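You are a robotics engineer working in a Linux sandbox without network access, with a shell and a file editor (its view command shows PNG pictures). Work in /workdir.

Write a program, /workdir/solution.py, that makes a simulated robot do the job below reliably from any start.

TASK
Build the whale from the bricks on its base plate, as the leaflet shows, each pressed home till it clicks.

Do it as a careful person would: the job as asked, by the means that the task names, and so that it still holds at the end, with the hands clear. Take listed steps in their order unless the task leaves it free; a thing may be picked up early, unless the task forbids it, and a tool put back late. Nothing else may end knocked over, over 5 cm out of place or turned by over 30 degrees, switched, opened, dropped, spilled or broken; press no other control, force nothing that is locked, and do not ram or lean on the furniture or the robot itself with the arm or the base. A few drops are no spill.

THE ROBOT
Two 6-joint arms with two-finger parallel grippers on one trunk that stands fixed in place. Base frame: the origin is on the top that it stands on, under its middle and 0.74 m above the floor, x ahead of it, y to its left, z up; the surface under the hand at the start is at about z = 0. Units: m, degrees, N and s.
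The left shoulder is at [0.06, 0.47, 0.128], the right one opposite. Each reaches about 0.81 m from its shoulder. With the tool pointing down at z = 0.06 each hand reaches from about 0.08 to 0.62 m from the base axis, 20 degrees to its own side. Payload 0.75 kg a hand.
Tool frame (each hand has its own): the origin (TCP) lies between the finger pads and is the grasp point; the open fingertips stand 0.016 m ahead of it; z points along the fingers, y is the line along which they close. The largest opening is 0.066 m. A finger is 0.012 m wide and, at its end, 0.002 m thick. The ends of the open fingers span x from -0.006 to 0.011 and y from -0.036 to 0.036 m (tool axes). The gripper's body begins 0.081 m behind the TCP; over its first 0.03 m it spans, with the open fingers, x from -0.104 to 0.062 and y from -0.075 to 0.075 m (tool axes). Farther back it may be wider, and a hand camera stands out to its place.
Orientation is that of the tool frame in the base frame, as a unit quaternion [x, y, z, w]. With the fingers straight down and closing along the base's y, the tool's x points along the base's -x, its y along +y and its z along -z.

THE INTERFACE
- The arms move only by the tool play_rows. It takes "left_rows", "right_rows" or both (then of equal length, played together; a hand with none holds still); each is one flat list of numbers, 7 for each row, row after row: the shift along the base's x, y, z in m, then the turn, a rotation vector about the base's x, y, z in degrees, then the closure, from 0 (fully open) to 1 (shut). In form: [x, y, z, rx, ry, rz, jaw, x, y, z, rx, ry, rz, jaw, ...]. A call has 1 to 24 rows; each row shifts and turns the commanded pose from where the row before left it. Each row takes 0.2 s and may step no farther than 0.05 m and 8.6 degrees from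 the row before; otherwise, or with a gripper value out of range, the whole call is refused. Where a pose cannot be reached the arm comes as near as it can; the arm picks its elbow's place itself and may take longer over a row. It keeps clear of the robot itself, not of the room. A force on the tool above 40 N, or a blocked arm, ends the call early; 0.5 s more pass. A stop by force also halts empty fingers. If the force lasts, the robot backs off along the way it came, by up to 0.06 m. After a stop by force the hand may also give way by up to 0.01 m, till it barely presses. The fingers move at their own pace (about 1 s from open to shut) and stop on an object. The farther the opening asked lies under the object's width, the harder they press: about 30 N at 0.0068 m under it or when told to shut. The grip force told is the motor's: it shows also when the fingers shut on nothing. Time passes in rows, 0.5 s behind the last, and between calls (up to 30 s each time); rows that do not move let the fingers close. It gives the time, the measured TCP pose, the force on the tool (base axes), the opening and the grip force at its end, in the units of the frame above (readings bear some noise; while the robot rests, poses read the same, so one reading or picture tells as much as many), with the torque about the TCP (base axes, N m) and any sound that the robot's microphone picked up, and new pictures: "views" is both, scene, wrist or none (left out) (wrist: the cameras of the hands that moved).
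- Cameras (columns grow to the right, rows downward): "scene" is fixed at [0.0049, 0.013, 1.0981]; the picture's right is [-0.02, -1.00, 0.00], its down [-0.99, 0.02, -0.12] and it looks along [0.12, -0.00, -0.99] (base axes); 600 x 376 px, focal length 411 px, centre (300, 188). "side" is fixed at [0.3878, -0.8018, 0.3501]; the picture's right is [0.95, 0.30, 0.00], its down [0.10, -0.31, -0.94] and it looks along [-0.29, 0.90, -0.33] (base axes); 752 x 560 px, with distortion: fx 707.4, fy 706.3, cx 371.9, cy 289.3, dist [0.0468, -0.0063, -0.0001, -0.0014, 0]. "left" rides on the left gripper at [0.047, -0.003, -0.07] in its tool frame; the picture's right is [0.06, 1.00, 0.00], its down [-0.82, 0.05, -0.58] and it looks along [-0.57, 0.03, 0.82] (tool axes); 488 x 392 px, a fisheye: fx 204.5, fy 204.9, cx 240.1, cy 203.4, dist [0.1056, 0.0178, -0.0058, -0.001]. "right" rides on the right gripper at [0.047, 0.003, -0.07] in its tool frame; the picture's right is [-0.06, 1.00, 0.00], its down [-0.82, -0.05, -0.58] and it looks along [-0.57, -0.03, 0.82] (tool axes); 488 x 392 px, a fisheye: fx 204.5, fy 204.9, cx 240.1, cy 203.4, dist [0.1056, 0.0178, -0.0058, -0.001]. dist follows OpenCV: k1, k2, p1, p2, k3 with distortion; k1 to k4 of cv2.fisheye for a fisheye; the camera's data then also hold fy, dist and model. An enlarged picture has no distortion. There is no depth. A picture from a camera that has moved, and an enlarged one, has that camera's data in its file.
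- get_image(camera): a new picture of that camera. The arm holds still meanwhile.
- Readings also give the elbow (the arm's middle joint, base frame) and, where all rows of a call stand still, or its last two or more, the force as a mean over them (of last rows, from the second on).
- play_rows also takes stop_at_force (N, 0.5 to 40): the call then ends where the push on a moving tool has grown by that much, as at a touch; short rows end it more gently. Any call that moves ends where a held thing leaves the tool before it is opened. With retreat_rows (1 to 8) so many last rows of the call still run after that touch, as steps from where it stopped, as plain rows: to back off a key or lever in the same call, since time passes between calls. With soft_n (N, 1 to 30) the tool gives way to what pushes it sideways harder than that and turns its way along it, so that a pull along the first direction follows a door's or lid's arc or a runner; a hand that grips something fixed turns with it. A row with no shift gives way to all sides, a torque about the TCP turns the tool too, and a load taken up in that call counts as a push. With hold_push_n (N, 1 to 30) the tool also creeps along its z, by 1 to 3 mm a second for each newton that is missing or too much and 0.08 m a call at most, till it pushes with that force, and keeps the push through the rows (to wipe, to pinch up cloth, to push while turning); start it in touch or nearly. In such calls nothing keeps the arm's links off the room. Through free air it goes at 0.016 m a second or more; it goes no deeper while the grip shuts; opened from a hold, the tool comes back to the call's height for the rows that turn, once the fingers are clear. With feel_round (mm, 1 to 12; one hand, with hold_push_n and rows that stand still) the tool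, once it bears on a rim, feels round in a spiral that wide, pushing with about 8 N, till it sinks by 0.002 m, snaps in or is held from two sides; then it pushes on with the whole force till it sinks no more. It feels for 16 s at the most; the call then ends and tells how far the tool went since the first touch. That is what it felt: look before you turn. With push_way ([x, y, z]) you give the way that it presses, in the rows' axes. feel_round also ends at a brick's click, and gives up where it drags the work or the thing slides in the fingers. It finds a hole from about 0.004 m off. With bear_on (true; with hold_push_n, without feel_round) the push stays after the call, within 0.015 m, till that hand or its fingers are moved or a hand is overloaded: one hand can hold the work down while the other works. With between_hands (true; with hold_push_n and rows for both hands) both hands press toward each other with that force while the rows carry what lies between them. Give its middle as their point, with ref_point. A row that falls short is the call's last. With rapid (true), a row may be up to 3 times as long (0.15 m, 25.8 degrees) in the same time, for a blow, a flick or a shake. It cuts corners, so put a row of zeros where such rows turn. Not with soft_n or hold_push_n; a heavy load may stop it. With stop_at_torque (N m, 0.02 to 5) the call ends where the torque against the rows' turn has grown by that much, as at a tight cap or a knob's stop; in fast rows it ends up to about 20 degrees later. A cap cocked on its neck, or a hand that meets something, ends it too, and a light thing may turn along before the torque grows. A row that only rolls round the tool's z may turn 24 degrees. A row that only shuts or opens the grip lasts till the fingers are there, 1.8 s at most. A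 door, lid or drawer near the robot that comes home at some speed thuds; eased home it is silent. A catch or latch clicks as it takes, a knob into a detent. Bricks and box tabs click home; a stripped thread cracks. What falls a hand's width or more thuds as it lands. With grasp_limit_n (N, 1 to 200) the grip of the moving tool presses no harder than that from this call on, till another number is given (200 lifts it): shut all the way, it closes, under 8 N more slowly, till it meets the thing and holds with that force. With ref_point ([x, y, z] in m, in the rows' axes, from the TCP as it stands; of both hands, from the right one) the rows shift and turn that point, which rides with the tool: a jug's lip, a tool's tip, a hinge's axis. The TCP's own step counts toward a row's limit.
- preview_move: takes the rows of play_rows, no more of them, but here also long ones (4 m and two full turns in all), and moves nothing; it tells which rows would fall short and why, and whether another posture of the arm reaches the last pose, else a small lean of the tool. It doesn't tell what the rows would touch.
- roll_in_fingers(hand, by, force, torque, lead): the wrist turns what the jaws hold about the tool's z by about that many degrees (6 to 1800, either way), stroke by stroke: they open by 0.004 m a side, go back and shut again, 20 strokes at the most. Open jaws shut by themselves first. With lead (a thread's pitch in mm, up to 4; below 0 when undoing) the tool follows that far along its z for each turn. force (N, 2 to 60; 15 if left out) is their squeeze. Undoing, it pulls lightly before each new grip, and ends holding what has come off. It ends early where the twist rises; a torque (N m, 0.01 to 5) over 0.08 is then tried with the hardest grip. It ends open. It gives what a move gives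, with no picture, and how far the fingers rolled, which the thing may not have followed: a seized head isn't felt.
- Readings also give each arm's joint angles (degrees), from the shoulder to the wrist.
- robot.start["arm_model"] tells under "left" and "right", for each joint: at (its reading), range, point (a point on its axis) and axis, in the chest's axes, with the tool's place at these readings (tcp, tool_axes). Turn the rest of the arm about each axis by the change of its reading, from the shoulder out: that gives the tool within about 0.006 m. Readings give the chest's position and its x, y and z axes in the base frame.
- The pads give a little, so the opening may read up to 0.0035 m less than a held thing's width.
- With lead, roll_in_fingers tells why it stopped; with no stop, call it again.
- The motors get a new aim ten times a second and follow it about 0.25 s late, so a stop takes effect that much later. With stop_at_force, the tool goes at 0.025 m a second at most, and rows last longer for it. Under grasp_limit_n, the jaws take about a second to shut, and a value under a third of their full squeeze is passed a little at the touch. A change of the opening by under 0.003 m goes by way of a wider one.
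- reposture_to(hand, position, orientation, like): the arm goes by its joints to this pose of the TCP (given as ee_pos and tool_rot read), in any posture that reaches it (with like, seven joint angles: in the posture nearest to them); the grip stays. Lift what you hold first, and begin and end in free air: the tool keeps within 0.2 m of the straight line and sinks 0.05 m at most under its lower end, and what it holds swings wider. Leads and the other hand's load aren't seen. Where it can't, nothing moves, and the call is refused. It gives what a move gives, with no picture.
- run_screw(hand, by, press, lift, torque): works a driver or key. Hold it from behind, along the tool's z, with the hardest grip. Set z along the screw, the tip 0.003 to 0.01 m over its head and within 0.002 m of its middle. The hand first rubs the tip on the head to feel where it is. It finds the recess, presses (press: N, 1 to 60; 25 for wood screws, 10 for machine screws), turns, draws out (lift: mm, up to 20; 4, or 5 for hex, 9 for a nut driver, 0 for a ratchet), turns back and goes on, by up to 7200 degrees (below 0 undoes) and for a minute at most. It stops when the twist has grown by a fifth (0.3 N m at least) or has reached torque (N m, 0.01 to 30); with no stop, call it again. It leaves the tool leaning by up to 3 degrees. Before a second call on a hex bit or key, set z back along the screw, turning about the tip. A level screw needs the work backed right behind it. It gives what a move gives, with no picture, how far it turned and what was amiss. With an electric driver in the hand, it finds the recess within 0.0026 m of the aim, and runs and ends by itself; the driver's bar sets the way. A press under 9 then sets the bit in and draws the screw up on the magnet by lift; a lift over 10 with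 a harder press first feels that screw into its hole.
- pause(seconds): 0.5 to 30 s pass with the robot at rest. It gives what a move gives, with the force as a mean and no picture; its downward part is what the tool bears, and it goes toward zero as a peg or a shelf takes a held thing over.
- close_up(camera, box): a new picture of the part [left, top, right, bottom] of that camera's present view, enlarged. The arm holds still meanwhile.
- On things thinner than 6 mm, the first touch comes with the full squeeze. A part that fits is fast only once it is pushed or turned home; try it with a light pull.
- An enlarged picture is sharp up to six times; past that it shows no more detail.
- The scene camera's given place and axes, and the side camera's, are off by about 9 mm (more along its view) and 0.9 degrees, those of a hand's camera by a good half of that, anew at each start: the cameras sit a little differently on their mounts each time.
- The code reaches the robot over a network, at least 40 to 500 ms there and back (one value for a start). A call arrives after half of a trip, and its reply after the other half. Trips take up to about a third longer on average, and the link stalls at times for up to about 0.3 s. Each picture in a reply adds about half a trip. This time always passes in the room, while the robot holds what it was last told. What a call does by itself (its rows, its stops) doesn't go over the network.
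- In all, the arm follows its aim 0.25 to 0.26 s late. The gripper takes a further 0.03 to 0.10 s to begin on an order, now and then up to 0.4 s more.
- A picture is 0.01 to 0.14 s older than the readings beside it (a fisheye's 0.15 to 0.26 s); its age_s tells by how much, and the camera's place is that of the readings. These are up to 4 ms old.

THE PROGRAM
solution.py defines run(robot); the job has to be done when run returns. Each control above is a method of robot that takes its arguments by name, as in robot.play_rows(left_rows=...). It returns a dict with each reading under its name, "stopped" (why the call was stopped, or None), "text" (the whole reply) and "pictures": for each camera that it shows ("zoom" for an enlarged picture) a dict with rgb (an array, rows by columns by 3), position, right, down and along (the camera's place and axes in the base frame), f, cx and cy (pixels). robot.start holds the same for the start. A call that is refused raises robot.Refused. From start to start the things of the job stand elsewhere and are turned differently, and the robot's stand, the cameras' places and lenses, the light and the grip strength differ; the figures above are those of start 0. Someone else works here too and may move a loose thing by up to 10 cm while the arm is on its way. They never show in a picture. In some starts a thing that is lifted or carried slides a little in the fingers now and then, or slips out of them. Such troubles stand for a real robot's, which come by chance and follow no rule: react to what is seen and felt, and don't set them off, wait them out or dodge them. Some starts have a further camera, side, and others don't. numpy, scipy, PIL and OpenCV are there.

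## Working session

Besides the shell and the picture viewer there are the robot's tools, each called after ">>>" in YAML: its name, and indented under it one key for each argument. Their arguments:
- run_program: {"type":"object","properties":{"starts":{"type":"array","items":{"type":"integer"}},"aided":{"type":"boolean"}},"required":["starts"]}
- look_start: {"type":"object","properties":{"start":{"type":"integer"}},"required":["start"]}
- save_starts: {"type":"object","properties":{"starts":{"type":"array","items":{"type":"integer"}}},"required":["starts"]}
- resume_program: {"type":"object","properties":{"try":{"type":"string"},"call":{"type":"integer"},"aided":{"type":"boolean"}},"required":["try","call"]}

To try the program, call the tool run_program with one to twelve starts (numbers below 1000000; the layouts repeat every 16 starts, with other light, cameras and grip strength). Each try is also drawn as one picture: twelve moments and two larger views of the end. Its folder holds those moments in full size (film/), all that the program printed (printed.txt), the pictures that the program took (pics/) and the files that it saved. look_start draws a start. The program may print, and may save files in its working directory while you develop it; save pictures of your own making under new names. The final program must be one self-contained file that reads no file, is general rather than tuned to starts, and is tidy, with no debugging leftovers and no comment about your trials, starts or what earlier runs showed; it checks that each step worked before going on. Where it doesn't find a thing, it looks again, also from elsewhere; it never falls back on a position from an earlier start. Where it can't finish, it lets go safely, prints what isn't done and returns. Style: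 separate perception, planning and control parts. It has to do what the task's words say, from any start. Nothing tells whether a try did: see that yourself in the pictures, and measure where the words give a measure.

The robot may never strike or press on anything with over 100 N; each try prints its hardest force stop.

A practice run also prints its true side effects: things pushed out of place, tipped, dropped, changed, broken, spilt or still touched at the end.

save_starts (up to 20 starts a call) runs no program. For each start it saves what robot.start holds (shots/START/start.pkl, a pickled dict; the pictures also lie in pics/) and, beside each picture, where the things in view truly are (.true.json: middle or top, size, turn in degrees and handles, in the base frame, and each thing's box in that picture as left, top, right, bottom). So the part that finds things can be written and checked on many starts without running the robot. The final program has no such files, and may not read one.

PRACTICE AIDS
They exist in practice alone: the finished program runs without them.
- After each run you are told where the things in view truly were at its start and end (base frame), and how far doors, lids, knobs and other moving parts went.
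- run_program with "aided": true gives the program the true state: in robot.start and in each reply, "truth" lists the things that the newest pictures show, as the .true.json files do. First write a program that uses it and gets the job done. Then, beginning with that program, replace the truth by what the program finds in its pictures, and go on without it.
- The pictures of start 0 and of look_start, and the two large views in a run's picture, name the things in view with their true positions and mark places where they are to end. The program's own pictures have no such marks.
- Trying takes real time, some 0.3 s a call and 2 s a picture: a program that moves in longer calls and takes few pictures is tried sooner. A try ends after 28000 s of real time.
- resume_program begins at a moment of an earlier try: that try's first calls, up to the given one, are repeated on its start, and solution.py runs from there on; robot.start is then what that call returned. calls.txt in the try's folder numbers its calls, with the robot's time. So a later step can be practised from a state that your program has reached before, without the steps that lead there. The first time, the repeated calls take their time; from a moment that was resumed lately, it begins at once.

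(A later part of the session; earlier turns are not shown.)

```bash
cd /workdir && cat src/h_look.py src/i_handle.py
```

```text
# =============================================================================
# Control: getting about and looking round
# =============================================================================

class Surveyor:
    """Moves the arms over the table and keeps its map up to date.

    `lost` tells that the whereabouts of the part in work are in doubt, and `last_seen` is where it was last seen
    or held. `vantages` are the places from which it has been looked for.
    """

    LOOKOUTS = [(0.07, 0.24), (0.22, 0.47), (0.13, 0.07), (0.24, 0.26), (0.4, 0.46), (0.36, 0.22), (0.28, 0.05)]

    def __init__(self, robot):
        self.robot, self.ear, self.table = robot, Ear(), Table()
        self.arms = {arm.reach: arm for arm in (Arm(robot, "left", self.ear), Arm(robot, "right", self.ear))}
        self.at_work = self.last_seen = None
        self.lost, self.vantages = False, []

    @property
    def planner(self):
        return Planner(self.table, list(self.arms))

    # --- getting about -------------------------------------------------------

    def park(self, arm):
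        """Take the hand out of the other arm's way and out of the overhead camera's view."""
        goal = hand_down(0.3, 1.02 * arm.reach.shoulder[1], 0.2, 0.0)
        if self.at_work is arm:
            self.travel(arm, goal)
            self.at_work = None
        elif np.linalg.norm(difference(goal, arm.tips)[:3]) > 0.03:
            arm.follow([raised(arm.tips, max(0.2 - arm.tips[2, 3], 0)), goal])

    def travel(self, arm, goal):
        """Carry the hand to the goal; only one arm at a time is over the table."""
        if self.at_work not in (None, arm):
            self.park(self.at_work)
        self.at_work = arm
        log("travel", arm.side, show(goal))  #DBG
        if STATE["clock"] > STATE["until"]: save(); raise SystemExit  #DBG
        arm.follow(self.planner.route(arm.reach, arm.tips, goal, arm.outline()), 0.045)
        if np.linalg.norm(difference(goal, arm.tips)[:3]) > 20 * MM:
            raise Setback("the %s hand did not get where it was sent" % arm.side)

    def go_over(self, reach, tips, least=LOOSE_TOP + Planner.HOVER):
        """Bring the open hand of the arm with that reach above the pose, clear of the whale; returns the arm."""
        arm = self.arms.get(reach)
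        if arm is not None:
            arm.set_opening(OPEN_WIDTH)
            lift = Obstacles(assembly_boxes(self.table)).lift_over(apply(tips, arm.outline()), 8 * MM)
            self.travel(arm, raised(tips, max(lift + HEADROOM, least - tips[2, 3])))
        return arm

    def go_to_see(self, point):
        """Bring a hand to where its camera shows that point, each time from another side; returns the arm or None."""
        arm = self.go_over(*self.planner.viewpoint(point, self.vantages))
        if arm is not None:
            self.vantages.append(arm.camera[:3, 3])
        return arm

    def go_over_seat(self, step, least):
        _, reach, grip = self.planner.best_seater(step)
        return self.go_over(reach, self.table.base @ self.planner.seating(reach, step, grip)[1] @ grip, least)

    # --- taking stock --------------------------------------------------------

    def survey(self):
        """Map the table from above, with both arms out of the way."""
        if self.at_work is not None:
            self.park(self.at_work)
        self.table.see_from_above(overhead_picture(self.robot))
        for arm in self.arms.values():
            if self.table.base is None:
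                self.table.see_from_above(Picture(self.robot.get_image(camera=arm.side)["pictures"][arm.side]))
        if self.table.base is None:
            raise Setback("the base plate is not to be seen")

    def choose_heading(self):
        """The bare base plate is alike from both ends: point the whale so that its seats are easiest to reach."""
        options = []
        for _ in range(2):
            self.table.base = self.table.base @ flat_pose(0, 0, 0, np.pi)
            planner = self.planner
            options.append((sum(min(planner.best_seater(step)[0], 20) for step in LEAFLET), self.table.base))
        self.table.base = min(options, key=lambda option: option[0])[1]
        log("heading", [o[0] for o in options], show(self.table.base))  #DBG

    def get_bearings(self):
        """Map the table and calibrate the arms, so that all three cameras see the base plate at one place."""
        table, arms, places = self.table, list(self.arms.values()), []
        for arm in arms:
            self.park(arm)
        self.survey()
        self.choose_heading()
        from_above = table.base
        for arm in arms:
            self.find_fingers(arm)
            track = object()
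            for side in (-1, 1):
                self.view_base(arm, side * 25 * DEG, side * 40 * MM, track)
            places.append(table.base)
        if not (alike(*places, 50 * MM, 9 * DEG) and alike(table.base, from_above, 65 * MM, 9 * DEG)):
            raise Setback("the base plate has moved")
        swings = np.array([np.cross((0, 0, 1), table.base[:3, 3] - arm.reach.shoulder) for arm in arms])
        turns = np.linalg.solve(swings[:, :2].T * (1, -1), difference(places[1], places[0])[:2])
        for arm, turn in zip(arms, turns):
            arm.calibration.offsets[0] += turn * arm.chain.axes[0, 2]
        table.base = nudged(table.base, turns[1] * np.r_[swings[1], 0, 0, 1])
        table.correct_overview(difference(table.base, from_above))
        log("bearings", turns / DEG, show(difference(places[1], places[0])), show(difference(table.base, from_above)))  #DBG

    def find_fingers(self, arm):
        """Measure where the hand's camera sits, by a look at the fingers against the plain board."""
        side, best = np.sign(arm.reach.shoulder[1]), 0.0
        for along, turn in ((0.3, 0), (0.2, 15), (0.26, -15)):
            self.travel(arm, hand_down(*apply(self.table.board, (-side * along, -0.02, 0.1)), (turn - side * 90) * DEG))
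            mount, score = arm.find_own_fingers()
            if score > best:
                arm.mount, best = mount, score
            if best > 0.9:
                break
        if best < 0.6:
            raise Setback("the %s camera does not show its fingers" % arm.side)
        arm.set_opening(OPEN_WIDTH)

    def scan(self, arm, radius=0.13, picture=None):
        """Map what lies round the hand; returns the sightings."""
        picture = picture or arm.look()
        if arm.load is not None:
            arm.see_load(picture)
        middle = arm.tips[:3, 3]
        seen = self.table.see_from_hand(picture, arm.covers(2 * MM), middle, radius)
        for part in seen:
            part.inspected |= (part.whole or part.score > Sighting.CLEAR) and part.distance(middle) < 0.06
        return seen

    def sweep(self, most_seen, done):
        """Scan the places of which the overhead camera sees at most that share, the worst first, till done."""
        overview, lookouts = self.table.overview, []
        for reach, (x, y) in itertools.product(self.arms, self.LOOKOUTS):
            point = np.array([x, y * np.sign(reach.shoulder[1]), 0.13])
            near = np.linalg.norm(overview.points[..., :2] - point[:2], axis=2) < 0.09
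            lookouts.append((overview.bare[near].mean(), reach, point))
        for seen, reach, point in sorted(lookouts, key=lambda lookout: lookout[0]):
            if done() or seen > most_seen:
                return
            planner = self.planner
            views = [hand_down(*point, yaw) for yaw in np.arange(-180, 180, 45) * DEG]
            self.arms[reach].set_opening(OPEN_WIDTH)
            self.travel(self.arms[reach], min(views, key=lambda tips: planner.strain(reach, tips)))
            self.scan(self.arms[reach], 0.17)

    # --- looking at the base plate -------------------------------------------

    def view_base(self, arm, turn=0.0, aside=0.0, track=None):
        """Find the base plate from a height at which the hand's camera shows all of it; returns the picture."""
        table = self.table
        height = max(0.1, apply(table.base, table.assembly.corners())[:, 2].max() + 0.06)
        tips = hand_down(*table.base[:2, 3], height, arm.reach.bearing(table.base[:3, 3]) + turn)
        tips[:3, 3] = arm.reach.towards(apply(tips, (0.02, aside, 0)), 40 * MM)
        self.travel(arm, tips)
        picture = arm.look(surroundings(table.base, BASE_PLATE.shape, 60 * MM))
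        fit = table.see_base(picture, arm.covers(2 * MM), FAINT_FIT if self.lost else WEAK_FIT)
        if fit is None:
            self.survey()
            raise Setback("the base plate is not where it was")
        table.base = table.standing(arm.learn_from(fit, track, Board.FLOOR))
        picture.frame = arm.camera
        log("calib %.2f" % fit.score, fit.rivalled, show(table.base), arm.calibration.offsets / DEG)  #DBG
        return picture

    def look_down_on(self, arm, grip):
        """Bring the hand over the pose `grip` in the base plate's frame, and see where the base plate is."""
        table = self.table
        for _ in range(4):
            expected, goal = table.base, table.base @ grip
            if not self.planner.attainable(arm.reach, goal):
                raise Setback("the base plate is out of reach")
            lift = Obstacles(assembly_boxes(table)).lift_over(apply(goal, arm.outline()), 20 * MM)
            self.travel(arm, raised(goal, max(lift + HEADROOM, 20 * MM)))
            picture = arm.look(surroundings(expected, BASE_PLATE.shape, 15 * MM))
            if arm.load is not None:
                arm.see_load(picture)
            fit = table.see_base(picture, arm.covers())
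            if fit is None:
                self.survey()
                continue
            base = arm.learn_from(fit, floor=Board.FLOOR)
            table.base = table.standing(base)
            log("hover %.2f" % fit.score, fit.rivalled, show(difference(base, expected)), arm.calibration.offsets / DEG)  #DBG
            if fit.rivalled and not alike(base, expected, 7 * MM):
                self.view_base(arm)
            elif alike(base @ grip, goal, 20 * MM, 10 * DEG):
                return base
        raise Setback("the base plate is not where it was")

    def measure_base(self, picture, base, covers):
        base = self.table.track_base(picture, base, covers)
        if base is None:
            raise Setback("the base plate is not where it was")
        return base

    def views_of(self, point, step):
        """Look at that place from several sides in turn; yields the arm and its picture."""
        table = self.table
        if np.linalg.norm((point - table.base[:3, 3])[:2]) > 0.09:
            for _ in range(2):
                arm = self.go_to_see(point)
                if arm is not None:
                    picture = arm.look()
                    self.scan(arm, picture=picture)
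                    yield arm, picture
            return
        arm = self.go_over_seat(step, step.seat[2, 3] + 50 * MM)
        picture = arm.look(surroundings(table.base, BASE_PLATE.shape, 30 * MM))
        fit = table.see_base(picture, arm.covers(2 * MM), FAINT_FIT)
        if fit is not None:
            table.base = table.standing(picture.frame @ fit.pose)
            yield arm, picture
        for turn in (-35 * DEG, 35 * DEG):
            yield arm, self.view_base(arm, turn)


# =============================================================================
# Control: taking, laying down and seating a part
# =============================================================================

class Handler(Surveyor):
    """Handles single parts, and checks each move with the hand's camera.

    `on_studs` tells that the held part may be caught on the whale's studs, so that it must not be lifted blindly;
    `left_at` is where a part that did not go home was last seen.
    """

    RESTING, ENTERED = STUD_H + 0.1 * MM, STUD_H - 1.8 * MM

    def __init__(self, robot):
        super().__init__(robot)
        self.wanted_room = Planner.LEAST_ROOM
        self.on_studs, self.left_at = False, None

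    # --- taking and laying down ----------------------------------------------

    def close_in(self, arm, kind, place, grip, flat=True):
        """Bring the fingers just above the part at `place` and look at it once more; returns its pose."""
        table, goal = self.table, place @ grip
        over = raised(goal, max(apply(place, kind.shape.corners)[:, 2].max() + STUD_H + 8 * MM - goal[2, 3],
                                self.planner.low.lift_over(apply(goal, arm.outline()), 0.0) + 5 * MM))
        level = raised(goal, arm.tips[2, 3] - goal[2, 3])
        if abs(wrap(hand_yaw(goal) - hand_yaw(arm.tips))) > 20 * DEG:
            self.travel(arm, level)
        arm.follow([level, over], 15 * MM)
        picture = arm.look(surroundings(place, kind.shape, 8 * MM))
        fit = table.see_part(picture, arm.covers(), kind, place, flat)
        shot("take", picture, (kind.body, fit))  #DBG
        log("take %.2f" % fit.score, show(difference(arm.camera @ fit.pose, place)), arm.calibration.offsets / DEG, "leeway %.0f" % (arm.reach.leeway(goal) / MM))  #DBG
        if fit.score < FAIR_FIT:
            raise Setback("the %s is no longer where it was" % kind.name)
        if flat:
            return upright(arm.learn_from(fit, floor=floor_at(table.board, place[:3, 3])))
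        return arm.camera @ fit.pose

    def take(self, arm, kind, place, grasp, flat=True):
        """Shut the fingers on the part that lies at `place`."""
        arm.set_opening(grasp.opening)
        place = self.close_in(arm, kind, place, grasp.tips, flat)
        goal = place @ grasp.tips
        arm.follow([raised(goal, arm.tips[2, 3] - goal[2, 3]), goal], 8 * MM)
        aside = min((grasp.opening - grasp.width) / 3, 2 * MM)
        if not arm.settle(goal, aside, 0.9 * MM if grasp.tips[2, 3] < PLATE_H else 2 * MM):
            self.grow_cautious(arm.reach, goal)
            raise Setback("the fingers don't get down beside the %s" % kind.name)
        arm.grip(0.0)
        log("grip %.1f" % (arm.opening / MM), show(difference(goal, arm.tips)))  #DBG
        if abs(arm.opening - grasp.width) > 5 * MM:
            raise Setback("the fingers missed the %s" % kind.name)
        arm.load, arm.held = kind, inverse(arm.tips) @ place
        arm.held[1, 3] = inverse(grasp.tips)[1, 3]
        self.on_studs = self.lost = False
        self.table.forget(*self.table.parts_near(place[:3, 3], Table.SAME_PLACE))

    def grow_cautious(self, reach, tips):
        """The hand was held up on its way to that pose: keep farther from the robot itself, or from other parts."""
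        near = min(reach.leeway(tips), self.planner.elbow_room(tips) - reach.caution)
        if near < 15 * MM:
            reach.caution += max(near, 0) + 4 * MM
        else:
            self.wanted_room += 1.5 * MM

    def drop_caution(self):
        self.wanted_room = Planner.LEAST_ROOM
        for reach in self.arms:
            reach.caution = 0.0

    def lift(self, arm):
        """Raise the part that has been taken, and see how it sits in the fingers."""
        arm.rise(22 * MM)
        self.ear.clicked = False
        arm.see_load(arm.look(surroundings(arm.tips @ arm.held, arm.load.shape, 8 * MM)), steady=False)

    def comes_free(self, arm):
        """Raise the held part a little and see whether the base plate stays down; if it comes along, go back."""
        start, area = arm.tips, surroundings(self.table.base, BASE_PLATE.shape, 15 * MM)
        self.on_studs = True
        base = self.measure_base(arm.look(area), self.table.base, arm.covers())
        arm.rise(10 * MM)
        self.on_studs = not self.table.shows_base_down(arm.look(area), base, arm.covers())
        if self.on_studs:
            arm.follow([start], 5 * MM)
        return not self.on_studs

    def put_down(self, arm, step, taker):
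        """Lay the held part where the arm with the reach `taker` can take it again.

        A tumbled part is turned as far as the hand can lean and left to tip onto a face; which one has to be seen.
        """
        kind, table = arm.load, self.table
        for steepest in (STEEPEST_LEAN, STEEPEST_LEAN - 12 * DEG, MOST_LEAN, MOST_LEAN):
            grip = laying(kind.shape, arm.held, steepest)
            place = self.planner.free_spot(step, grip, arm.reach, taker, arm.tips[:3, 3])
            if place is None:
                continue
            log("put down", show(place), show(place @ grip))  #DBG
            self.travel(arm, raised(place @ laying(kind.shape, arm.held, MOST_LEAN), LOOSE_TOP + HEADROOM - place[2, 3]))
            self.scan(arm)
            grip = laying(kind.shape, arm.held, steepest)
            if self.planner.room_for(kind.shape, place, grip) < 3 * MM:
                continue
            goal = place @ grip
            arm.follow([raised(goal, arm.tips[2, 3] - goal[2, 3]), raised(goal, 3 * MM)], 10 * MM)
            if arm.tips[2, 3] - goal[2, 3] < 8 * MM:
                arm.press(2.0, max(arm.tips[2, 3] - goal[2, 3], 0))
            if arm.tips[2, 3] - goal[2, 3] < 3.5 * MM:
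                lies = arm.tips @ arm.held
                log("let go at tilt %.0f" % (tilt_of(lies) / DEG))  #DBG
                self.lost, self.last_seen = tilt_of(lies) > 30 * DEG, lies[:3, 3]
                if not self.lost:
                    table.note(kind, upright(lies, place[2, 3]))
                self.let_go(arm, arm.opening + 13.5 * MM)
                return
            table.note(None, place)
            arm.relax()
            arm.rise(25 * MM)
        raise Setback("there is no room to put the %s down" % kind.name)

    @staticmethod
    def let_go(arm, opening):
        arm.load = None
        arm.relax()
        arm.grip(opening)
        arm.rise(26 * MM)

    # --- dragging things into reach ------------------------------------------

    @staticmethod
    def drag(arm, tips, shift):
        """Set the shut fingertips among the studs of a thing and drag it by the shift."""
        arm.grip(0.0)
        arm.follow([raised(tips, arm.tips[2, 3] - tips[2, 3]), raised(tips, STUD_H + 4 * MM)], 10 * MM)
        arm.hop(tips, 2.0)
        arm.drag(shift, 3.0)
        arm.relax()
        arm.rise(20 * MM)
        arm.set_opening(OPEN_WIDTH)

    def bring_base_into_reach(self):
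        """Drag the base plate a little if the arms can hardly reach the seats that are left."""
        shift = self.planner.better_place_for_base(LEAFLET[len(self.table.built):], 45 * MM)
        reach, grip = (None, None) if shift is None else self.planner.dragging_base(shift)
        if reach is None:
            return
        log("drag base", shift / MM)  #DBG
        arm = self.arms[reach]
        arm.set_opening(OPEN_WIDTH)
        self.look_down_on(arm, grip)
        self.drag(arm, self.table.base @ grip, shift)
        self.table.base = pose(shift) @ self.table.base
        self.look_down_on(arm, grip)

    def drag_free(self, kind, place, flat=True):
        """Drag the part at `place` to where the fingers get round it; returns the arm, which then stands over it."""
        way = self.planner.freeing(kind.shape, place)
        self.drop_caution()
        if way is None:
            raise Setback("the fingers can't get round the %s" % kind.name)
        reach, grip, shift = way
        log("drag part", shift / MM)  #DBG
        arm = self.go_over(reach, place @ grip)
        arm.set_opening(Grasp.OPENINGS[0])
        place = self.close_in(arm, kind, place, grip, flat)
        self.last_seen = place[:3, 3] + shift
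        self.drag(arm, place @ grip, shift)
        return self.go_over(reach, pose(shift) @ place @ grip)

    # --- seating -------------------------------------------------------------

    def seat(self, arm, step):
        """Put the held part on its seat and press it home."""
        self.press_home(arm, step, self.press_on(arm, step, *self.set_on(arm, step)))

    def set_on(self, arm, step):
        """Set the part lightly on the studs till it is seen to lie right. Returns the base plate's pose and the gap.

        Each landing that misses shifts the aim of the next ones.
        """
        table, shape = self.table, step.kind.shape
        seat = self.planner.seating(arm.reach, step, inverse(arm.held))[1]
        base = self.look_down_on(arm, seat @ inverse(arm.held))
        landings, just_landed, bias = 0, False, np.zeros(2)
        for _ in range(20):
            lies = inverse(base @ seat) @ arm.tips @ arm.held
            aside, height = lie_of(shape, lies)
            room = finger_room(table, seat @ inverse(arm.held))
            if just_landed:
                bias = np.clip(bias - (0.7 if landings > 1 else 0.25) * lies[:2, 3], -4 * MM, 4 * MM)
            rest = base @ seat @ pose((*bias, self.RESTING)) @ inverse(arm.held)
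            allowed = np.interp(landings, (2, 8), (0.55 * MM, 1.0 * MM)) + 0.8 * MM * (height < self.ENTERED)
            if aside < allowed and height < self.RESTING + 0.6 * MM:
                return base, height
            self.on_studs = False
            if room < -3.4 * MM or not self.planner.attainable(arm.reach, rest):
                raise Setback("the %s has slid too far in the fingers" % step.kind.name)
            lean = tilt_of(inverse(rest) @ arm.tips_at(arm.trimmed(rest, arm.joints)))
            just_landed = height < 12 * MM and lean < 1.6 * DEG
            if just_landed:
                self.on_studs, landings = True, landings + 1
                arm.hop(rest, 3.0)
            else:
                self.come_close(arm, rest, base @ side_step(table, step) @ inverse(base))
            picture = arm.look(surroundings(base @ seat, shape, 22 * MM))
            arm.see_load(picture, [(table.assembly, inverse(picture.frame) @ base, -0.5 * MM)])
            base = self.measure_base(picture, base, arm.covers())
        raise Setback("the %s does not find its studs" % step.kind.name)

    @staticmethod
    def come_close(arm, rest, aside):
        """Go to just above `rest`, shifted aside, and leaning so that the wrist's last step sets the hand upright."""
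        goal = arm.tips_at(arm.trimmed(raised(aside @ rest, 3.5 * MM), arm.joints_for(rest, arm.joints)))
        clear = raised(arm.tips, max(goal[2, 3] + 3 * MM - arm.tips[2, 3], 0))
        arm.follow([clear, raised(goal, clear[2, 3] - goal[2, 3]), goal], 8 * MM)

    def press_on(self, arm, step, base, gap):
        """Press the held part down by the gap and let go; only lightly where the fingers would jam among the studs."""
        self.on_studs, bottom = True, arm.tips[2, 3] - gap
        if finger_room(self.table, inverse(base) @ raised(arm.tips, -gap)) <= 0:
            arm.press(4.5, 0.0)
        else:
            for force in (min(7 + 2.8 * len(studs_under(self.table, step)), 30), 33):
                arm.press(force, max(arm.tips[2, 3] - bottom, 0))
                if self.ear.clicked:
                    break
        self.lost, self.last_seen = True, arm.tips[:3, 3]
        self.let_go(arm, 39 * MM)
        return base

    def press_home(self, arm, step, base):
        """Push on the part's studs till it is seen to be down and has clicked."""
        kind, shape, studs = step.kind, step.kind.shape, studs_under(self.table, step)
        for pushes in range(4):
            picture = arm.look(surroundings(base @ step.seat, shape, 22 * MM))
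            part = (kind.body, inverse(picture.frame) @ base @ step.seat, 3 * MM)
            base = self.measure_base(picture, base, arm.covers() + [part])
            fit = self.table.see_seated(picture, arm.covers(), step, base, 0 if self.ear.clicked else 2 * MM)
            shot("sure", picture, (kind.body, fit))  #DBG
            lies = inverse(base @ step.seat) @ picture.frame @ fit.pose
            gap, aside = apply(lies, studs)[:, 2].max(), lie_of(shape, lies)[0]
            there = fit.score > WEAK_FIT and aside < 2.5 * MM and gap > -3 * MM
            log("SURE %.2f" % fit.score, "gap %.1f" % (gap / MM), "click", self.ear.clicked)  #DBG
            if self.ear.clicked and (gap < 1.6 * MM or pushes or not there):
                return
            if pushes == 3 and there and gap < 1.6 * MM:
                print("The %s is down, but no click was heard." % kind.name)
                return
            if not there or pushes == 3 or (gap > self.ENTERED and pushes > (0 if aside > MM else 1)):
                self.left_at = picture.frame @ fit.pose if there else None
                raise Setback("the %s is not seated" % kind.name)
            middle = np.r_[np.clip(studs.mean(0)[:2], shape.studs.min(0), shape.studs.max(0)), shape.height + STUD_H]
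            force = min(14 + 2 * len(studs) + 6 * pushes, 33)
            self.push_studs(arm, apply(base @ step.seat @ lies, middle), force, max(lies[2, 3], 0))

    @staticmethod
    def push_studs(arm, point, force, gap):
        """Set the fingertips on the studs at both sides of the point, push them down by the gap, and draw back."""
        top = hand_down(*point, hand_yaw(arm.tips))
        arm.grip(PITCH - TIP_THICK)
        arm.follow([raised(top, arm.tips[2, 3] - top[2, 3]), raised(top, 4 * MM)], 8 * MM)
        arm.hop(top, 3.0)
        arm.press(force, gap)
        arm.relax()
        arm.rise(16 * MM)
        arm.grip(44 * MM)
```

```bash
cd /workdir && cat src/j_build.py src/z_debug.py; grep -c '^T =' v/a.txt v/b.txt; grep '^T =' v/a.txt v/b.txt | awk '{ if ($(NF-1) < $(NF-3)-0.03) print }'
```

```text
# =============================================================================
# Control: the job
# =============================================================================

class Builder(Handler):
    """Builds the whale step by step, and gets over setbacks. Past `PATIENCE` seconds it tries nothing twice."""

    ATTEMPTS = 8
    PATIENCE = 2000
    RELAY_COST = 1.3

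    def build(self):
        """Do the leaflet's steps in their order, each only once the one before it is done."""
        if not self.persist(self.get_bearings):
            return
        self.persist(self.sweep, 0.85, lambda: sum(part.known for part in self.table.loose) >= len(LEAFLET))
        for step in LEAFLET:
            log("==== STEP", len(self.table.built), step.kind.name)  #DBG
            self.drop_caution()
            self.lost = self.ear.clicked = False
            self.last_seen, self.left_at, self.vantages = self.table.base[:3, 3], None, []
            if not self.persist(self.add, step):
                return
            self.table.built.append(step)
            save()  #DBG

    def withdraw(self):
        """Lay down whatever is still held, and take the hand away."""
        if len(self.table.built) < len(LEAFLET):
            self.persist(self.recover)
        if self.at_work is not None:
            self.persist(self.park, self.at_work)

    def add(self, step):
        """Fetch the step's part, seat it and check it; after a setback, go on from where the part is."""
        for _ in range(4):
            if self.lost and self.retrieve(step):
                return
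        self.bring_base_into_reach()
        self.seat(self.fetch(step), step)

    # --- fetching a part -----------------------------------------------------

    def fetch(self, step):
        """Returns the arm that now holds the step's part; the other arm brings the part nearer if need be."""
        for relays in range(4):
            arm, part, grasp, direct = self.find(step, self.RELAY_COST * 4 ** relays)
            self.take(arm, step.kind, upright(part.pose), grasp)
            self.lift(arm)
            if direct:
                return arm
            self.put_down(arm, step, self.planner.best_seater(step)[1])
        raise Setback("the %s can't be brought to its seat" % step.kind.name)

    def find(self, step, relay_cost):
        """Bring a hand over a part of the step's kind and make sure of it. Returns how to take it."""
        table, arm, seen, searches = self.table, None, [], 0
        for attempt in range(12):
            if not table.candidates(step.kind):
                arm, seen, searches = None, [], searches + 1
                if searches > 3:
                    break
                self.search(step.kind)
            planner, candidates = self.planner, table.candidates(step.kind)
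            for part in candidates:
                if part in seen and part.inspected and part.distance(arm.tips[:3, 3]) < 0.06:
                    plan = planner.fetching(step, part, [arm.reach], relay_cost, self.wanted_room)
                    if plan is not None:
                        log("plan", arm.side, "open", plan[1].opening, "centred", plan[1].plain, "direct", plan[2])  #DBG
                        return arm, part, plan[1], plan[2]
            part, plan = candidates[0], None
            if part.known and part.kind.shape.columns == step.kind.shape.columns:
                plan = planner.fetching(step, part, list(self.arms), relay_cost, self.wanted_room)
            if part.kind is step.kind:
                self.last_seen = part.pose[:3, 3]
            table.forget(part)
            if part in seen and part.known and part.kind is step.kind and (plan is None or attempt == 8):
                arm = self.drag_free(part.kind, table.standing(part.pose))
            elif plan is None:
                arm = self.go_to_see(part.pose[:3, 3])
            else:
                arm = self.go_over(plan[0], table.standing(part.pose) @ plan[1].tips)
            seen = [] if arm is None else self.scan(arm)
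        self.lost = True
        raise Setback("no %s can be taken" % step.kind.name)

    def search(self, kind):
        """Look for a missing part from above, then with the hands."""
        self.survey()
        self.sweep(1.0, lambda: self.table.candidates(kind))
        if not self.table.candidates(kind):
            self.lost = True
            raise Setback("no %s is to be found" % kind.name)

    # --- after a setback -----------------------------------------------------

    @staticmethod
    def succeeds(action, *arguments):
        """Do something, and tell whether it went well. A refused call counts as a setback like any other."""
        try:
            action(*arguments)
        except Exception as setback:
            print("Setback:", setback)
            log("SETBACK", setback); STATE["setbacks"] += 1  #DBG
            if not isinstance(setback, Setback): import traceback; print(traceback.format_exc()[-900:])  #DBG
            return False
        return True

    def persist(self, action, *arguments):
        """Do something, and after a setback get free and try again. Tells whether it was done."""
        for attempt in range(self.ATTEMPTS):
            if (attempt == 0 or self.succeeds(self.recover)) and self.succeeds(action, *arguments):
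                return True
            if max(arm.clock for arm in self.arms.values()) > self.PATIENCE:
                break
            if STATE["setbacks"] >= STATE["most"]: break  #DBG
        return False

    def recover(self):
        """Get the hand free and empty, and see what lies under it."""
        arm, table = self.at_work, self.table
        if arm is None:
            return
        load, arm.load = arm.load, None
        caught = self.on_studs or arm.stopped
        arm.relax()
        arm.grip((1 - arm.closure) * OPEN_WIDTH)
        if load is not None and arm.grips_a_part and not caught:
            arm.load = load
            arm.rise(25 * MM)
            self.put_down(arm, LEAFLET[len(table.built)], arm.reach)
            return
        if arm.closure == 1 and arm.opening > 4 * MM:
            self.let_go(arm, max(arm.opening + 4 * MM, 38 * MM))
        arm.rise(max(LOOSE_TOP + Planner.HOVER - arm.tips[2, 3], 15 * MM))
        arm.grip(OPEN_WIDTH)
        if load is not None:
            self.lost, self.last_seen = True, arm.tips[:3, 3]
        self.look_for(arm, load)

    def look_for(self, arm, kind):
        """See what lies under the hand; a lost part is found if it shows there, lying flat."""
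        known = self.table.count(kind)
        self.scan(arm)
        if self.table.has_turned_up(kind, known):
            self.lost = False

    def find_fallen(self, step):
        """The pose of the step's part if it lies tipped over on the table or anyhow on the whale; else None."""
        table, kind, known = self.table, step.kind, self.table.count(step.kind)
        spots = [part.pose[:3, 3] for part in table.loose
                 if part.score < Sighting.CLEAR and colour_distance(part.tint, kind.colour) < 4]
        spots += [table.base[:3, 3], self.last_seen]
        spots.sort(key=lambda spot: np.linalg.norm((spot - self.last_seen)[:2]))
        while spots:
            for arm, picture in self.views_of(spots[0], step):
                if table.has_turned_up(kind, known):
                    return None
                place = table.see_stray(picture, arm.covers(2 * MM), kind, spots[0])
                if place is not None:
                    return place
            spots = [spot for spot in spots if np.linalg.norm((spot - spots[0])[:2]) > 0.06]
        return None

    def retrieve(self, step):
        """Deal with a part that has gone astray: get it onto its seat (True), or else lay it down flat."""
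        table, shape = self.table, step.kind.shape
        tried, self.left_at = self.left_at, None
        place = self.find_fallen(step) if tried is None else tried
        if place is None:
            self.lost = False
            return self.ear.clicked
        self.last_seen = place[:3, 3]
        table.forget(*table.parts_near(place[:3, 3], table.SAME_PLACE))
        aside, height = lie_of(shape, inverse(table.base @ step.seat) @ place)
        over = apply(place, shape.corners)[:, 2].max() + 25 * MM
        way = self.planner.rescuing(shape, place)
        lies_right = aside < (2.5 * MM if way is None else 1.0 * MM) or (aside < 2.5 * MM and height < self.ENTERED)
        if tried is None and lies_right and height < self.RESTING + 3 * MM:
            self.press_home(self.go_over_seat(step, over), step, table.base)
            return True
        if way is None:
            self.look_for(self.drag_free(step.kind, place, flat=False), step.kind)
            return False
        reach, grasp = way
        arm = self.go_over(reach, place @ grasp.tips, over)
        self.take(arm, step.kind, place, grasp, flat=False)
        on_base = (np.abs(apply(inverse(table.base), place[:3, 3])[:2]) < BASE_PLATE.shape.half).all()
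        if on_base and not self.comes_free(arm):
            if aside > 4 * MM:
                raise Setback("what was taken for the %s is fixed to the whale" % step.kind.name)
            self.press_home(arm, step, self.press_on(arm, step, table.base, height))
            return True
        self.lift(arm)
        strain = self.planner.seating(reach, step, inverse(arm.held))[0]
        if on_base and arm.held[2, 2] < -0.99 and abs(arm.held[0, 3]) < 5 * MM and strain < Planner.MOST_STRAIN:
            self.seat(arm, step)
            return True
        self.put_down(arm, step, self.planner.best_seater(step)[1])
        return False


def run(robot):
    builder = Builder(robot)
    builder.build()
    builder.withdraw()
    left = [step.kind.name for step in LEAFLET[len(builder.table.built):]]
    print("Not placed: " + ", ".join(left) if left else "The whale is built.")
    save(); print("clock", STATE["clock"])  #DBG


import pickle
np.set_printoptions(linewidth=220, suppress=True, precision=2)
STATE = {"clock": 0, "shots": [], "log": [], "n": 0, "moves": [], "setbacks": 0, "most": 4, "until": 1500}
def log(*a): STATE["log"].append("%5.0f " % STATE["clock"] + " ".join(str(x) for x in a))
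def show(p):
    if p is None: return "None"
    if np.ndim(p) == 1: return "(%.1f %.1f %.1f | %.1f %.1f %.1f)" % (*(p[:3] / MM), *(p[3:] / DEG))
    down = p[2, 2] < 0
    return "(%.0f %.0f %.1f y%.0f t%.1f)" % (*(p[:3, 3] / MM), (hand_yaw(p) if down else yaw_of(p)) / DEG, np.arccos(min(abs(p[2, 2]), 1)) / DEG)
Sighting.__repr__ = lambda s: "%s%s %.2f %s" % ("" if s.whole else "~", s.kind.name if s.kind else "?", s.score, show(s.pose))
def _desc(b):
    if isinstance(b, Fingers): return b.gap * 2
    return [(s.columns, s.rows, s.height, s.form, p) for s, p in b.members]
def shot(tag, pic, *items, **extra):
    if getattr(pic, "shot", None) is None:
        pic.shot = dict(n=STATE["n"], tag=tag, jpg=cv2.imencode(".jpg", pic.rgb, [1, 93])[1], frame=pic.frame, focal=pic.focal, centre=pic.centre, model=pic.model, dist=pic.dist, items=[], extra=extra)
        STATE["shots"].append(pic.shot); STATE["n"] += 1
        log("  #%d %s" % (pic.shot["n"], tag))
    pic.shot["items"] += [(tag, _desc(b), f.pose, f.score) for b, f in items]
def save():
    open("log.txt", "w").write("\n".join(STATE["log"]) + "\n")
    pickle.dump(STATE["moves"], open("moves.pkl", "wb"))
    if STATE["shots"]:
        pickle.dump(STATE["shots"], open("shots%03d.pkl" % STATE["shots"][0]["n"], "wb")); STATE["shots"] = []
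v/a.txt:20
v/b.txt:16
v/a.txt:T = 10:19 blue sloped  old 0.62 new 0.56 t1
v/a.txt:T = 10:51 blue 2x2 bri old 0.70 new 0.64 t0
v/a.txt:T = 10:71 red 2x2 plat old 0.65 new 0.61 t20
v/a.txt:T = 22:64 blue sloped  old 0.59 new 0.41 t19
v/a.txt:T = 22:89 blue 2x2 bri old 0.56 new 0.43 t89
v/a.txt:T = 92:39 blue sloped  old 0.62 new 0.56 t23
v/b.txt:T = 10:38 blue sloped  old 0.57 new 0.52 t6
v/b.txt:T = 10:55 blue 2x2 bri old 0.74 new 0.68 t0
v/b.txt:T = 10:68 red 2x2 plat old 0.65 new 0.61 t22
v/b.txt:T = 22:93 blue 2x2 bri old 0.69 new 0.64 t1
v/b.txt:T = 13:44 blue 2x2 bri old 0.63 new 0.57 t1
v/b.txt:T = 13:58 red 2x2 plat old 0.70 new 0.57 t16
```

```bash
cd /workdir && cat src/e_table.py | sed -n 95,170p; cat src/g_arm.py
```

```text
        return fit_standing(picture, kind.body, place, kind.shape.height, 7 * MM, yaws, hidden, 0.6 * MM)

    def see_seated(self, picture, covers, step, base, height):
        """The fit of the step's part, which should lie about that high over its seat on the base plate at `base`."""
        base = inverse(picture.frame) @ base
        hidden = cover(*covers, (self.assembly, base, -0.3 * MM))
        return fit_near(picture, step.kind, [base @ step.seat @ pose((0, 0, height))], hidden, steady=True)

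    def see_from_hand(self, picture, covers, middle, radius):
        """Take stock of what a hand camera shows round `middle`. Returns the sightings, nearest first."""
        hidden = cover(*covers, (self.assembly, inverse(picture.frame) @ self.base, 4 * MM))
        ground = Ground(picture, hidden, [middle[:2] - radius - 0.06, middle[:2] + radius + 0.06])
        log("rim", show(difference(fit_rim(picture, self.board, hidden), self.board)))  #DBG
        self.board = fit_rim(picture, self.board, hidden)

        def wanted(point, whole):
            away = np.linalg.norm((point - middle)[:2])
            return away < (radius if whole or not self.parts_near(point, 45 * MM) else 45 * MM)

        sightings = find_parts(ground, self.board, hidden, wanted)
        sightings.sort(key=lambda part: part.distance(middle))
        self._update(ground, sightings)
        shot("scan", picture, *[(p.kind.body, Fit(inverse(picture.frame) @ p.pose, p.score)) for p in sightings if p.kind], covers=[(_desc(b), p, m) for b, p, m in covers], base=self.base, board=self.board, built=len(self.built), middle=middle, radius=radius)  #DBG
        log("scan", sightings)  #DBG
        return sightings

    def see_stray(self, picture, covers, kind, middle):
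        """The pose of a part that lies awry near `middle`, on the table or on the whale; or None."""
        back, whale = inverse(picture.frame), self.assembly
        covers = covers + [(part.kind.body, back @ part.pose, 3 * MM) for part in self.parts_near(middle, 0.2)
                           if part.score > Sighting.CLEAR]
        fit = fit_edges(picture, whale, back @ self.base, information_of(8 * MM, 3 * DEG), cover(*covers))
        base = fit.pose if fit.score > FAINT_FIT else back @ self.base
        built = [(Body(whale.members[1:]), base, 3 * MM)] if self.built else []
        area = [middle[:2] - 0.16, middle[:2] + 0.16]
        ground = Ground(picture, cover(*covers, *built), area)
        middles = [spot for spot in spots_of(ground, kind, floor_at(self.board, middle))
                   if not behind(self.board, spot)]
        if np.linalg.norm((middle - self.base[:3, 3])[:2]) < 0.1:
            studs = whale.studs()
            for x in np.arange(-60, 61, 20) * MM:
                tops = np.unique(studs[np.abs(studs[:, 0] - x) < PITCH, 2].round(4))[-2:]
                middles += [apply(picture.frame @ base, (x, 0, top + STUD_H + kind.shape.height / 2)) for top in tops]
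        fit = find_stray(Ground(picture, cover(*covers), area), kind, middles, covers, (whale, base), self.board)
        shot("stray", picture, (kind.body, fit), covers=[(_desc(b), p, m) for b, p, m in covers], base=self.base, board=self.board, built=len(self.built), middle=middle, kind=kind.name)  #DBG
        log("stray %.2f" % fit.score, show(picture.frame @ fit.pose), len(middles), STRAYS); del STRAYS[:], DOUBTS[:]  #DBG
        place = picture.frame @ fit.pose
        return place if fit.score > FAIR_FIT and not behind(self.board, place[:3, 3]) else None

    def correct_overview(self, error):
        """The overhead camera sits a little off its given place: shift all that it has shown and will show."""
        shift = pose(np.r_[error[:2], 0])
        self.board, self.scene_shift = shift @ self.board, shift @ self.scene_shift
        for part in self.loose:
            part.pose = shift @ part.pose

    def _update(self, ground, sightings):
        """Strike out parts that are seen to be gone; a sighting replaces what was known of its place, if better."""
        self.loose = [part for part in self.loose if not ground.shows_bare(part.pose[:3, 3] + (0, 0, PLATE_H))]
        for sighting in sightings:
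            same = self.parts_near(sighting.pose[:3, 3], self.SAME_PLACE if sighting.whole else 45 * MM)
            sure = [part.kind for part in same if part.inspected and part.score > Sighting.CLEAR]
            sighting.inspected = sighting.kind in sure
            if (sighting.whole or not same) and (ground.close or not sure):
                self.forget(*same)
                self.loose.append(sighting)

    def forget(self, *parts):
        self.loose = [part for part in self.loose if part not in parts]

    def note(self, kind, place):
        """A part of that kind has been put down there; with no kind, something unknown has been felt there."""
        self.loose.insert(0, Sighting(place[:3, 3], np.zeros(3), {} if kind is None else {kind: (2.0, place)}))


# =============================================================================
# Control: one arm
# =============================================================================

class Setback(Exception):
    """Something did not go as planned."""


class Ear:
    """Follows the sounds of the bricks: a click as one goes home, a pop as one comes off."""

    def __init__(self):
        self.clicked = False

    def listen(self, reply):
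        for line in reply["text"].splitlines():
            if line.startswith("heard") and ("click" in line or "pop" in line):
                self.clicked = line.rfind("click") > line.rfind("pop")
            if "heard" in line: log(line)  #DBG


class Arm:
    """Moves the fingertips of one arm, allowing for the joints' offsets, friction and softness.

    `load` is the kind of part in the fingers and `held` its pose in their frame; `mount` is the camera's.
    """

    PLAY = np.array([0.28, 0.65, 0.35, 0.12, 0.15, 0.3]) * DEG
    FINEST = np.array([0.02, 0.04, 0.04, 0.04, 0.04, 0.1]) * DEG
    STIFFNESS = np.array([43, 265, 227, 10, 37, 10.4])
    SAG = np.array([0, 1.85, 1.8, 0, 0, 0]) * DEG
    SHOULDER, SHOULDER_AND_WRIST = 1, [1, 3, 4, 5]
    ROW_SHIFT, ROW_TURN, MOST_ROWS = 0.048, 8.4 * DEG, 24

    def __init__(self, robot, side, ear):
        self.robot, self.side, self.ear = robot, side, ear
        self.chain = Chain(robot.start, side)
        self.reach = Reach(self.chain)
        self.calibration = Calibration(self.chain)
        self.lens = Picture(robot.start["pictures"][side])
        self.told_mount = inverse(self.chain.forward(self.chain.home)[0]) @ self.lens.frame
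        self.mount = self.told_mount
        self.load = self.held = None
        self.pressing = self.stopped = False
        self._read(robot.start)
        self.aim = self.joints
        self.set_opening(self.opening)

    # --- state ---------------------------------------------------------------

    def _read(self, reply):
        tcp = pose(reply[self.side + "_ee_pos"], Rotation.from_quat(reply[self.side + "_tool_rot"]).as_matrix())
        guess = np.array(reply[self.side + "_joint angles"])[Chain.JOINTS] * DEG
        self.joints = self.chain.solve(tcp @ TCP_TO_TIPS, guess)[0]
        self.opening, self.clock = reply[self.side + "_grip_width"], reply["clock"]
        self.ear.listen(reply)
        self.force = np.array(reply[self.side + "_force"])  #DBG
        STATE["clock"] = reply["clock"]  #DBG

    def tips_at(self, joints):
        return self.chain.forward(joints + self.calibration.offsets)[0]

    @property
    def tips(self):
        return self.tips_at(self.joints)

    @property
    def camera(self):
        return self.tips @ self.mount

    @property
    def grips_a_part(self):
        return self.closure == 1 and self.opening > 2 * PITCH - 5 * MM

    def outline(self):
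        """Points round the hand and the part in it, in the fingertips' frame."""
        points = hand_points(max(self.opening, (1 - self.closure) * OPEN_WIDTH))
        if self.load is None:
            return points
        return np.r_[points, apply(self.held, np.r_[ring_round(self.load.shape), self.load.shape.corners])]

    def joints_for(self, tips, near):
        offsets = self.calibration.offsets
        return self.chain.solve(tips, near + offsets)[0] - offsets

    def trimmed(self, tips, near):
        """Joint angles that give the place and heading of `tips` by shoulder and wrist alone.

        These joints are the easiest to move by a fraction of a millimetre; the hand leans a little for it.
        """
        joints, free = near.copy(), np.ix_([0, 1, 2, 5], self.SHOULDER_AND_WRIST)
        for _ in range(2):
            now, jacobian = self.chain.forward(joints + self.calibration.offsets)
            joints[self.SHOULDER_AND_WRIST] += np.linalg.solve(jacobian[free], difference(tips, now)[[0, 1, 2, 5]])
        return joints

    # --- rows ----------------------------------------------------------------

    def _aims(self, path):
        """The motors' aims along a path of joint angles: a turning joint is led by the play that friction leaves."""
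        aims, last, lead, idle = [], self.joints, np.zeros(6), np.zeros(6)
        for joints in path:
            turning = np.abs(joints - last) > self.FINEST
            idle = np.where(turning, 0, idle + 1)
            lead = np.where(turning, np.sign(joints - last) * self.PLAY, lead * (idle < 2))
            last = np.where(turning, joints, last)
            aims.append(joints + lead)
        return aims

    def _command(self, aim):
        """The pose to command for an aim: shoulder and elbow sag in proportion to their levers."""
        return self.chain.forward(aim + self.SAG * self.chain.forward(aim)[1][2])[0] @ inverse(TCP_TO_TIPS)

    def _play(self, aims, pressing=False):
        """Play one row for each aim. In free air, a part of the miss that is left corrects the aim as it is known."""
        places = [self._command(aim) for aim in [self.aim] + aims]
        rows = []
        for here, there in zip(places, places[1:]):
            step = difference(there, here)
            count = 1 + int(max(np.linalg.norm(step[:3]) / self.ROW_SHIFT, np.linalg.norm(step[3:]) / self.ROW_TURN))
            rows += [[*(step[:3] / count), *(step[3:] / count / DEG), self.closure]] * count
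        before = (self.joints, self.aim)  #DBG
        self.pressing = False
        for batch in np.array_split(rows, 1 + (len(rows) - 1) // self.MOST_ROWS):
            reply = self.robot.play_rows(**{self.side + "_rows": batch.ravel().tolist()})
            self._read(reply)
            self.aim, self.stopped = self.joints, bool(reply["stopped"])
            if self.stopped:
                raise Setback("the %s arm was stopped: %s" % (self.side, reply["stopped"]))
        self.pressing = pressing
        lead = np.clip(0.4 * (aims[-1] - self.joints), -self.PLAY, self.PLAY)
        self.aim = aims[-1] if pressing else self.joints + lead
        STATE["moves"].append((self.side, STATE["clock"], before, np.array(aims), self.joints, pressing, self.force))  #DBG
        if self.load is not None and not self.grips_a_part:
            log("opening", self.opening)  #DBG
            raise Setback("the %s slipped out of the fingers" % self.load.name)

    # --- in free air ---------------------------------------------------------

    def follow(self, places, step=0.04):
        """Carry the fingertips through the poses, by straight pieces."""
        path, here = [self.joints], self.tips
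        for there in places:
            change = difference(there, here)
            count = 1 + int(max(np.linalg.norm(change[:3]) / step, np.linalg.norm(change[3:]) / (7.5 * DEG)))
            for k in range(1, count + 1):
                path.append(self.joints_for(nudged(here, change * k / count), path[-1]))
            here = there
        self._play(self._aims(path[1:] + [path[-1]] * 2))
        log("  follow %s n%d miss %s F %s" % (self.side, len(path), show(difference(here, self.tips)), self.force))  #DBG

    def rise(self, height):
        self.follow([raised(self.tips, height)], 12 * MM)

    def settle(self, tips, aside, slack):
        """Make up what the fingertips miss of that pose, but for so much sideways and in height. False if held up."""
        held_up = 0
        for attempt in range(6):
            miss = difference(self.tips, tips)
            held_up = held_up + 1 if miss[2] > 2.5 * MM else 0
            close = np.linalg.norm(miss[:2]) < aside and abs(miss[2]) < slack + 0.15 * MM * attempt
            if close or held_up == 2 or miss[2] > 6 * MM or attempt == 5:
                return not held_up
            self._play(self._aims([self.trimmed(tips, self.joints)] * 3))
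            log("  trim miss %s" % show(difference(tips, self.tips)))  #DBG

    def set_opening(self, opening):
        """The fingers go to this opening with the next move."""
        self.closure = float(np.clip(1 - opening / OPEN_WIDTH, 0, 1))

    def grip(self, opening):
        """Move the fingers to this opening now; at 0 they shut on whatever is between them."""
        self.set_opening(opening)
        self._play([self.joints])

    # --- in touch ------------------------------------------------------------

    def _give(self, force):
        """How far past their places the joints have to be aimed for the fingertips to push down with that force."""
        jacobian = self.chain.forward(self.joints + self.calibration.offsets)[1]
        return -force * jacobian[2] / self.STIFFNESS * (0, 1, 1, 0, 0, 0)

    def hop(self, tips, force, lift=3 * MM):
        """Lift clear by the shoulder, shift by the wrist, and come down at `tips` with a light force."""
        goal = self.trimmed(tips, self.joints)
        clear, over = self.joints.copy(), self.trimmed(raised(tips, lift), goal)[self.SHOULDER]
        clear[self.SHOULDER] = min(clear[self.SHOULDER], over)
        above = goal.copy()
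        above[self.SHOULDER] = clear[self.SHOULDER]
        aims = self._aims([clear] * (1 + self.pressing) + [above] * 3 + [(above + goal) / 2, goal])
        self._play(aims + [aims[-1] + self._give(force)], pressing=True)
        log("  hop way", (goal - clear) / DEG, "left", (goal - self.joints) / DEG, "F", self.force)  #DBG

    def press(self, force, travel):
        """Push straight down with that force, on a thing that may give way by `travel`."""
        aim = self.trimmed(raised(self.tips, -travel), self.joints) + self._give(force)
        aim[self.SHOULDER] += self.PLAY[self.SHOULDER]
        self._play(list(np.linspace(self.aim, aim, 7)[1:]) + [aim], pressing=True)
        log("  press %.0f F" % force, self.force, "click", self.ear.clicked)  #DBG

    def drag(self, shift, force):
        """Slide the fingertips along the table while they push down with that force."""
        start, path = self.tips, [self.joints]
        for share in np.linspace(0, 1, 2 + int(np.linalg.norm(shift) / (4 * MM)))[1:]:
            path.append(self.joints_for(pose(share * shift) @ start, path[-1]))
        self._play([aim + self._give(force) for aim in self._aims(path[1:] + path[-1:])], pressing=True)
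        log("  drag miss", show(difference(pose(shift) @ start, self.tips)), self.force)  #DBG

    def relax(self):
        """Take the push off, without moving away."""
        if self.pressing:
            self._play(list(np.linspace(self.aim, self.joints, 4)[1:]))

    # --- the hand's camera ---------------------------------------------------

    def look(self, points=None):
        """An enlarged picture of the given points (base frame), or of all that is under the hand."""
        middle, half = self.lens.size * (0.5, 0.36), 122
        if points is not None:
            pixels = self.lens.project(apply(inverse(self.camera), points))
            low, high = np.maximum(pixels.min(0) - 6, 0), np.minimum(pixels.max(0) + 6, self.lens.size)
            half = np.clip((high - low).max() / 2, 42, half)
            middle = np.clip((low + high) / 2, half + 16, self.lens.size - half - 16)
        reply = self.robot.close_up(camera=self.side, box=[int(v) for v in np.r_[middle - half, middle + half]])
        self.ear.listen(reply)
        picture = Picture(reply["pictures"]["zoom"])
        self.joints = self.chain.solve(picture.frame @ inverse(self.told_mount), self.joints)[0]
        picture.frame = self.camera
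        return picture

    def covers(self, margin=0.7 * MM):
        """What the robot itself hides from the hand's camera: its fingers, the part between them and its mast."""
        back = inverse(self.mount)
        covers = [(Fingers(self.opening), back, margin)]
        if self.load is not None:
            covers.append((self.load.body, back @ self.held, margin))
        if np.linalg.norm(self.tips[:2, 3]) < 0.22:
            covers.append((MAST, inverse(self.camera), 4 * MM))
        return covers

    def see_load(self, picture, whale=(), steady=True):
        """See how the part sits in the fingers; it may have slid or swung. The whale's cover may hide some of it."""
        swings = [pose(rotation=rot((0, angle * DEG, 0))) for angle in (0, -14, 14, -28, 28)]
        fit = fit_near(picture, self.load, [inverse(self.mount) @ swing @ self.held for swing in swings],
                       cover(self.covers()[0], *whale), steady)
        shot("held", picture, (self.load.body, fit))  #DBG
        log("  held %.2f" % fit.score, "slid", show(difference(self.mount @ fit.pose, self.held)), "at", (self.mount @ fit.pose)[:3, 3] / MM)  #DBG
        if fit.score < WEAK_FIT:
            raise Setback("the %s is not to be seen in the fingers" % self.load.name)
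        self.held = self.mount @ fit.pose

    def learn_from(self, fit, track=None, floor=None):
        """Correct the joints' offsets by a look at a flat thing; returns that thing's pose in the base frame."""
        self.calibration.add(object() if track is None else track, self.joints, self.mount @ fit.pose, floor)
        return self.camera @ fit.pose

    def find_own_fingers(self):
        """Measure where the camera sits on the hand; returns that pose and the score of the match."""
        pictures = []
        for opening in (60 * MM, 30 * MM):
            self.grip(opening)
            span = apply(self.tips, [(0, -0.045, 0), (0, 0.045, 0), (0, 0, -0.02)])
            pictures.append((self.look(span), self.opening))
        place, score = find_fingertips(pictures, inverse(self.told_mount))
        shot("fingers", pictures[0][0], (Fingers(pictures[0][1]), Fit(place, score)))  #DBG
        log("fingers %.2f" % score, show(difference(inverse(place), self.told_mount)))  #DBG
        return inverse(place), score
```

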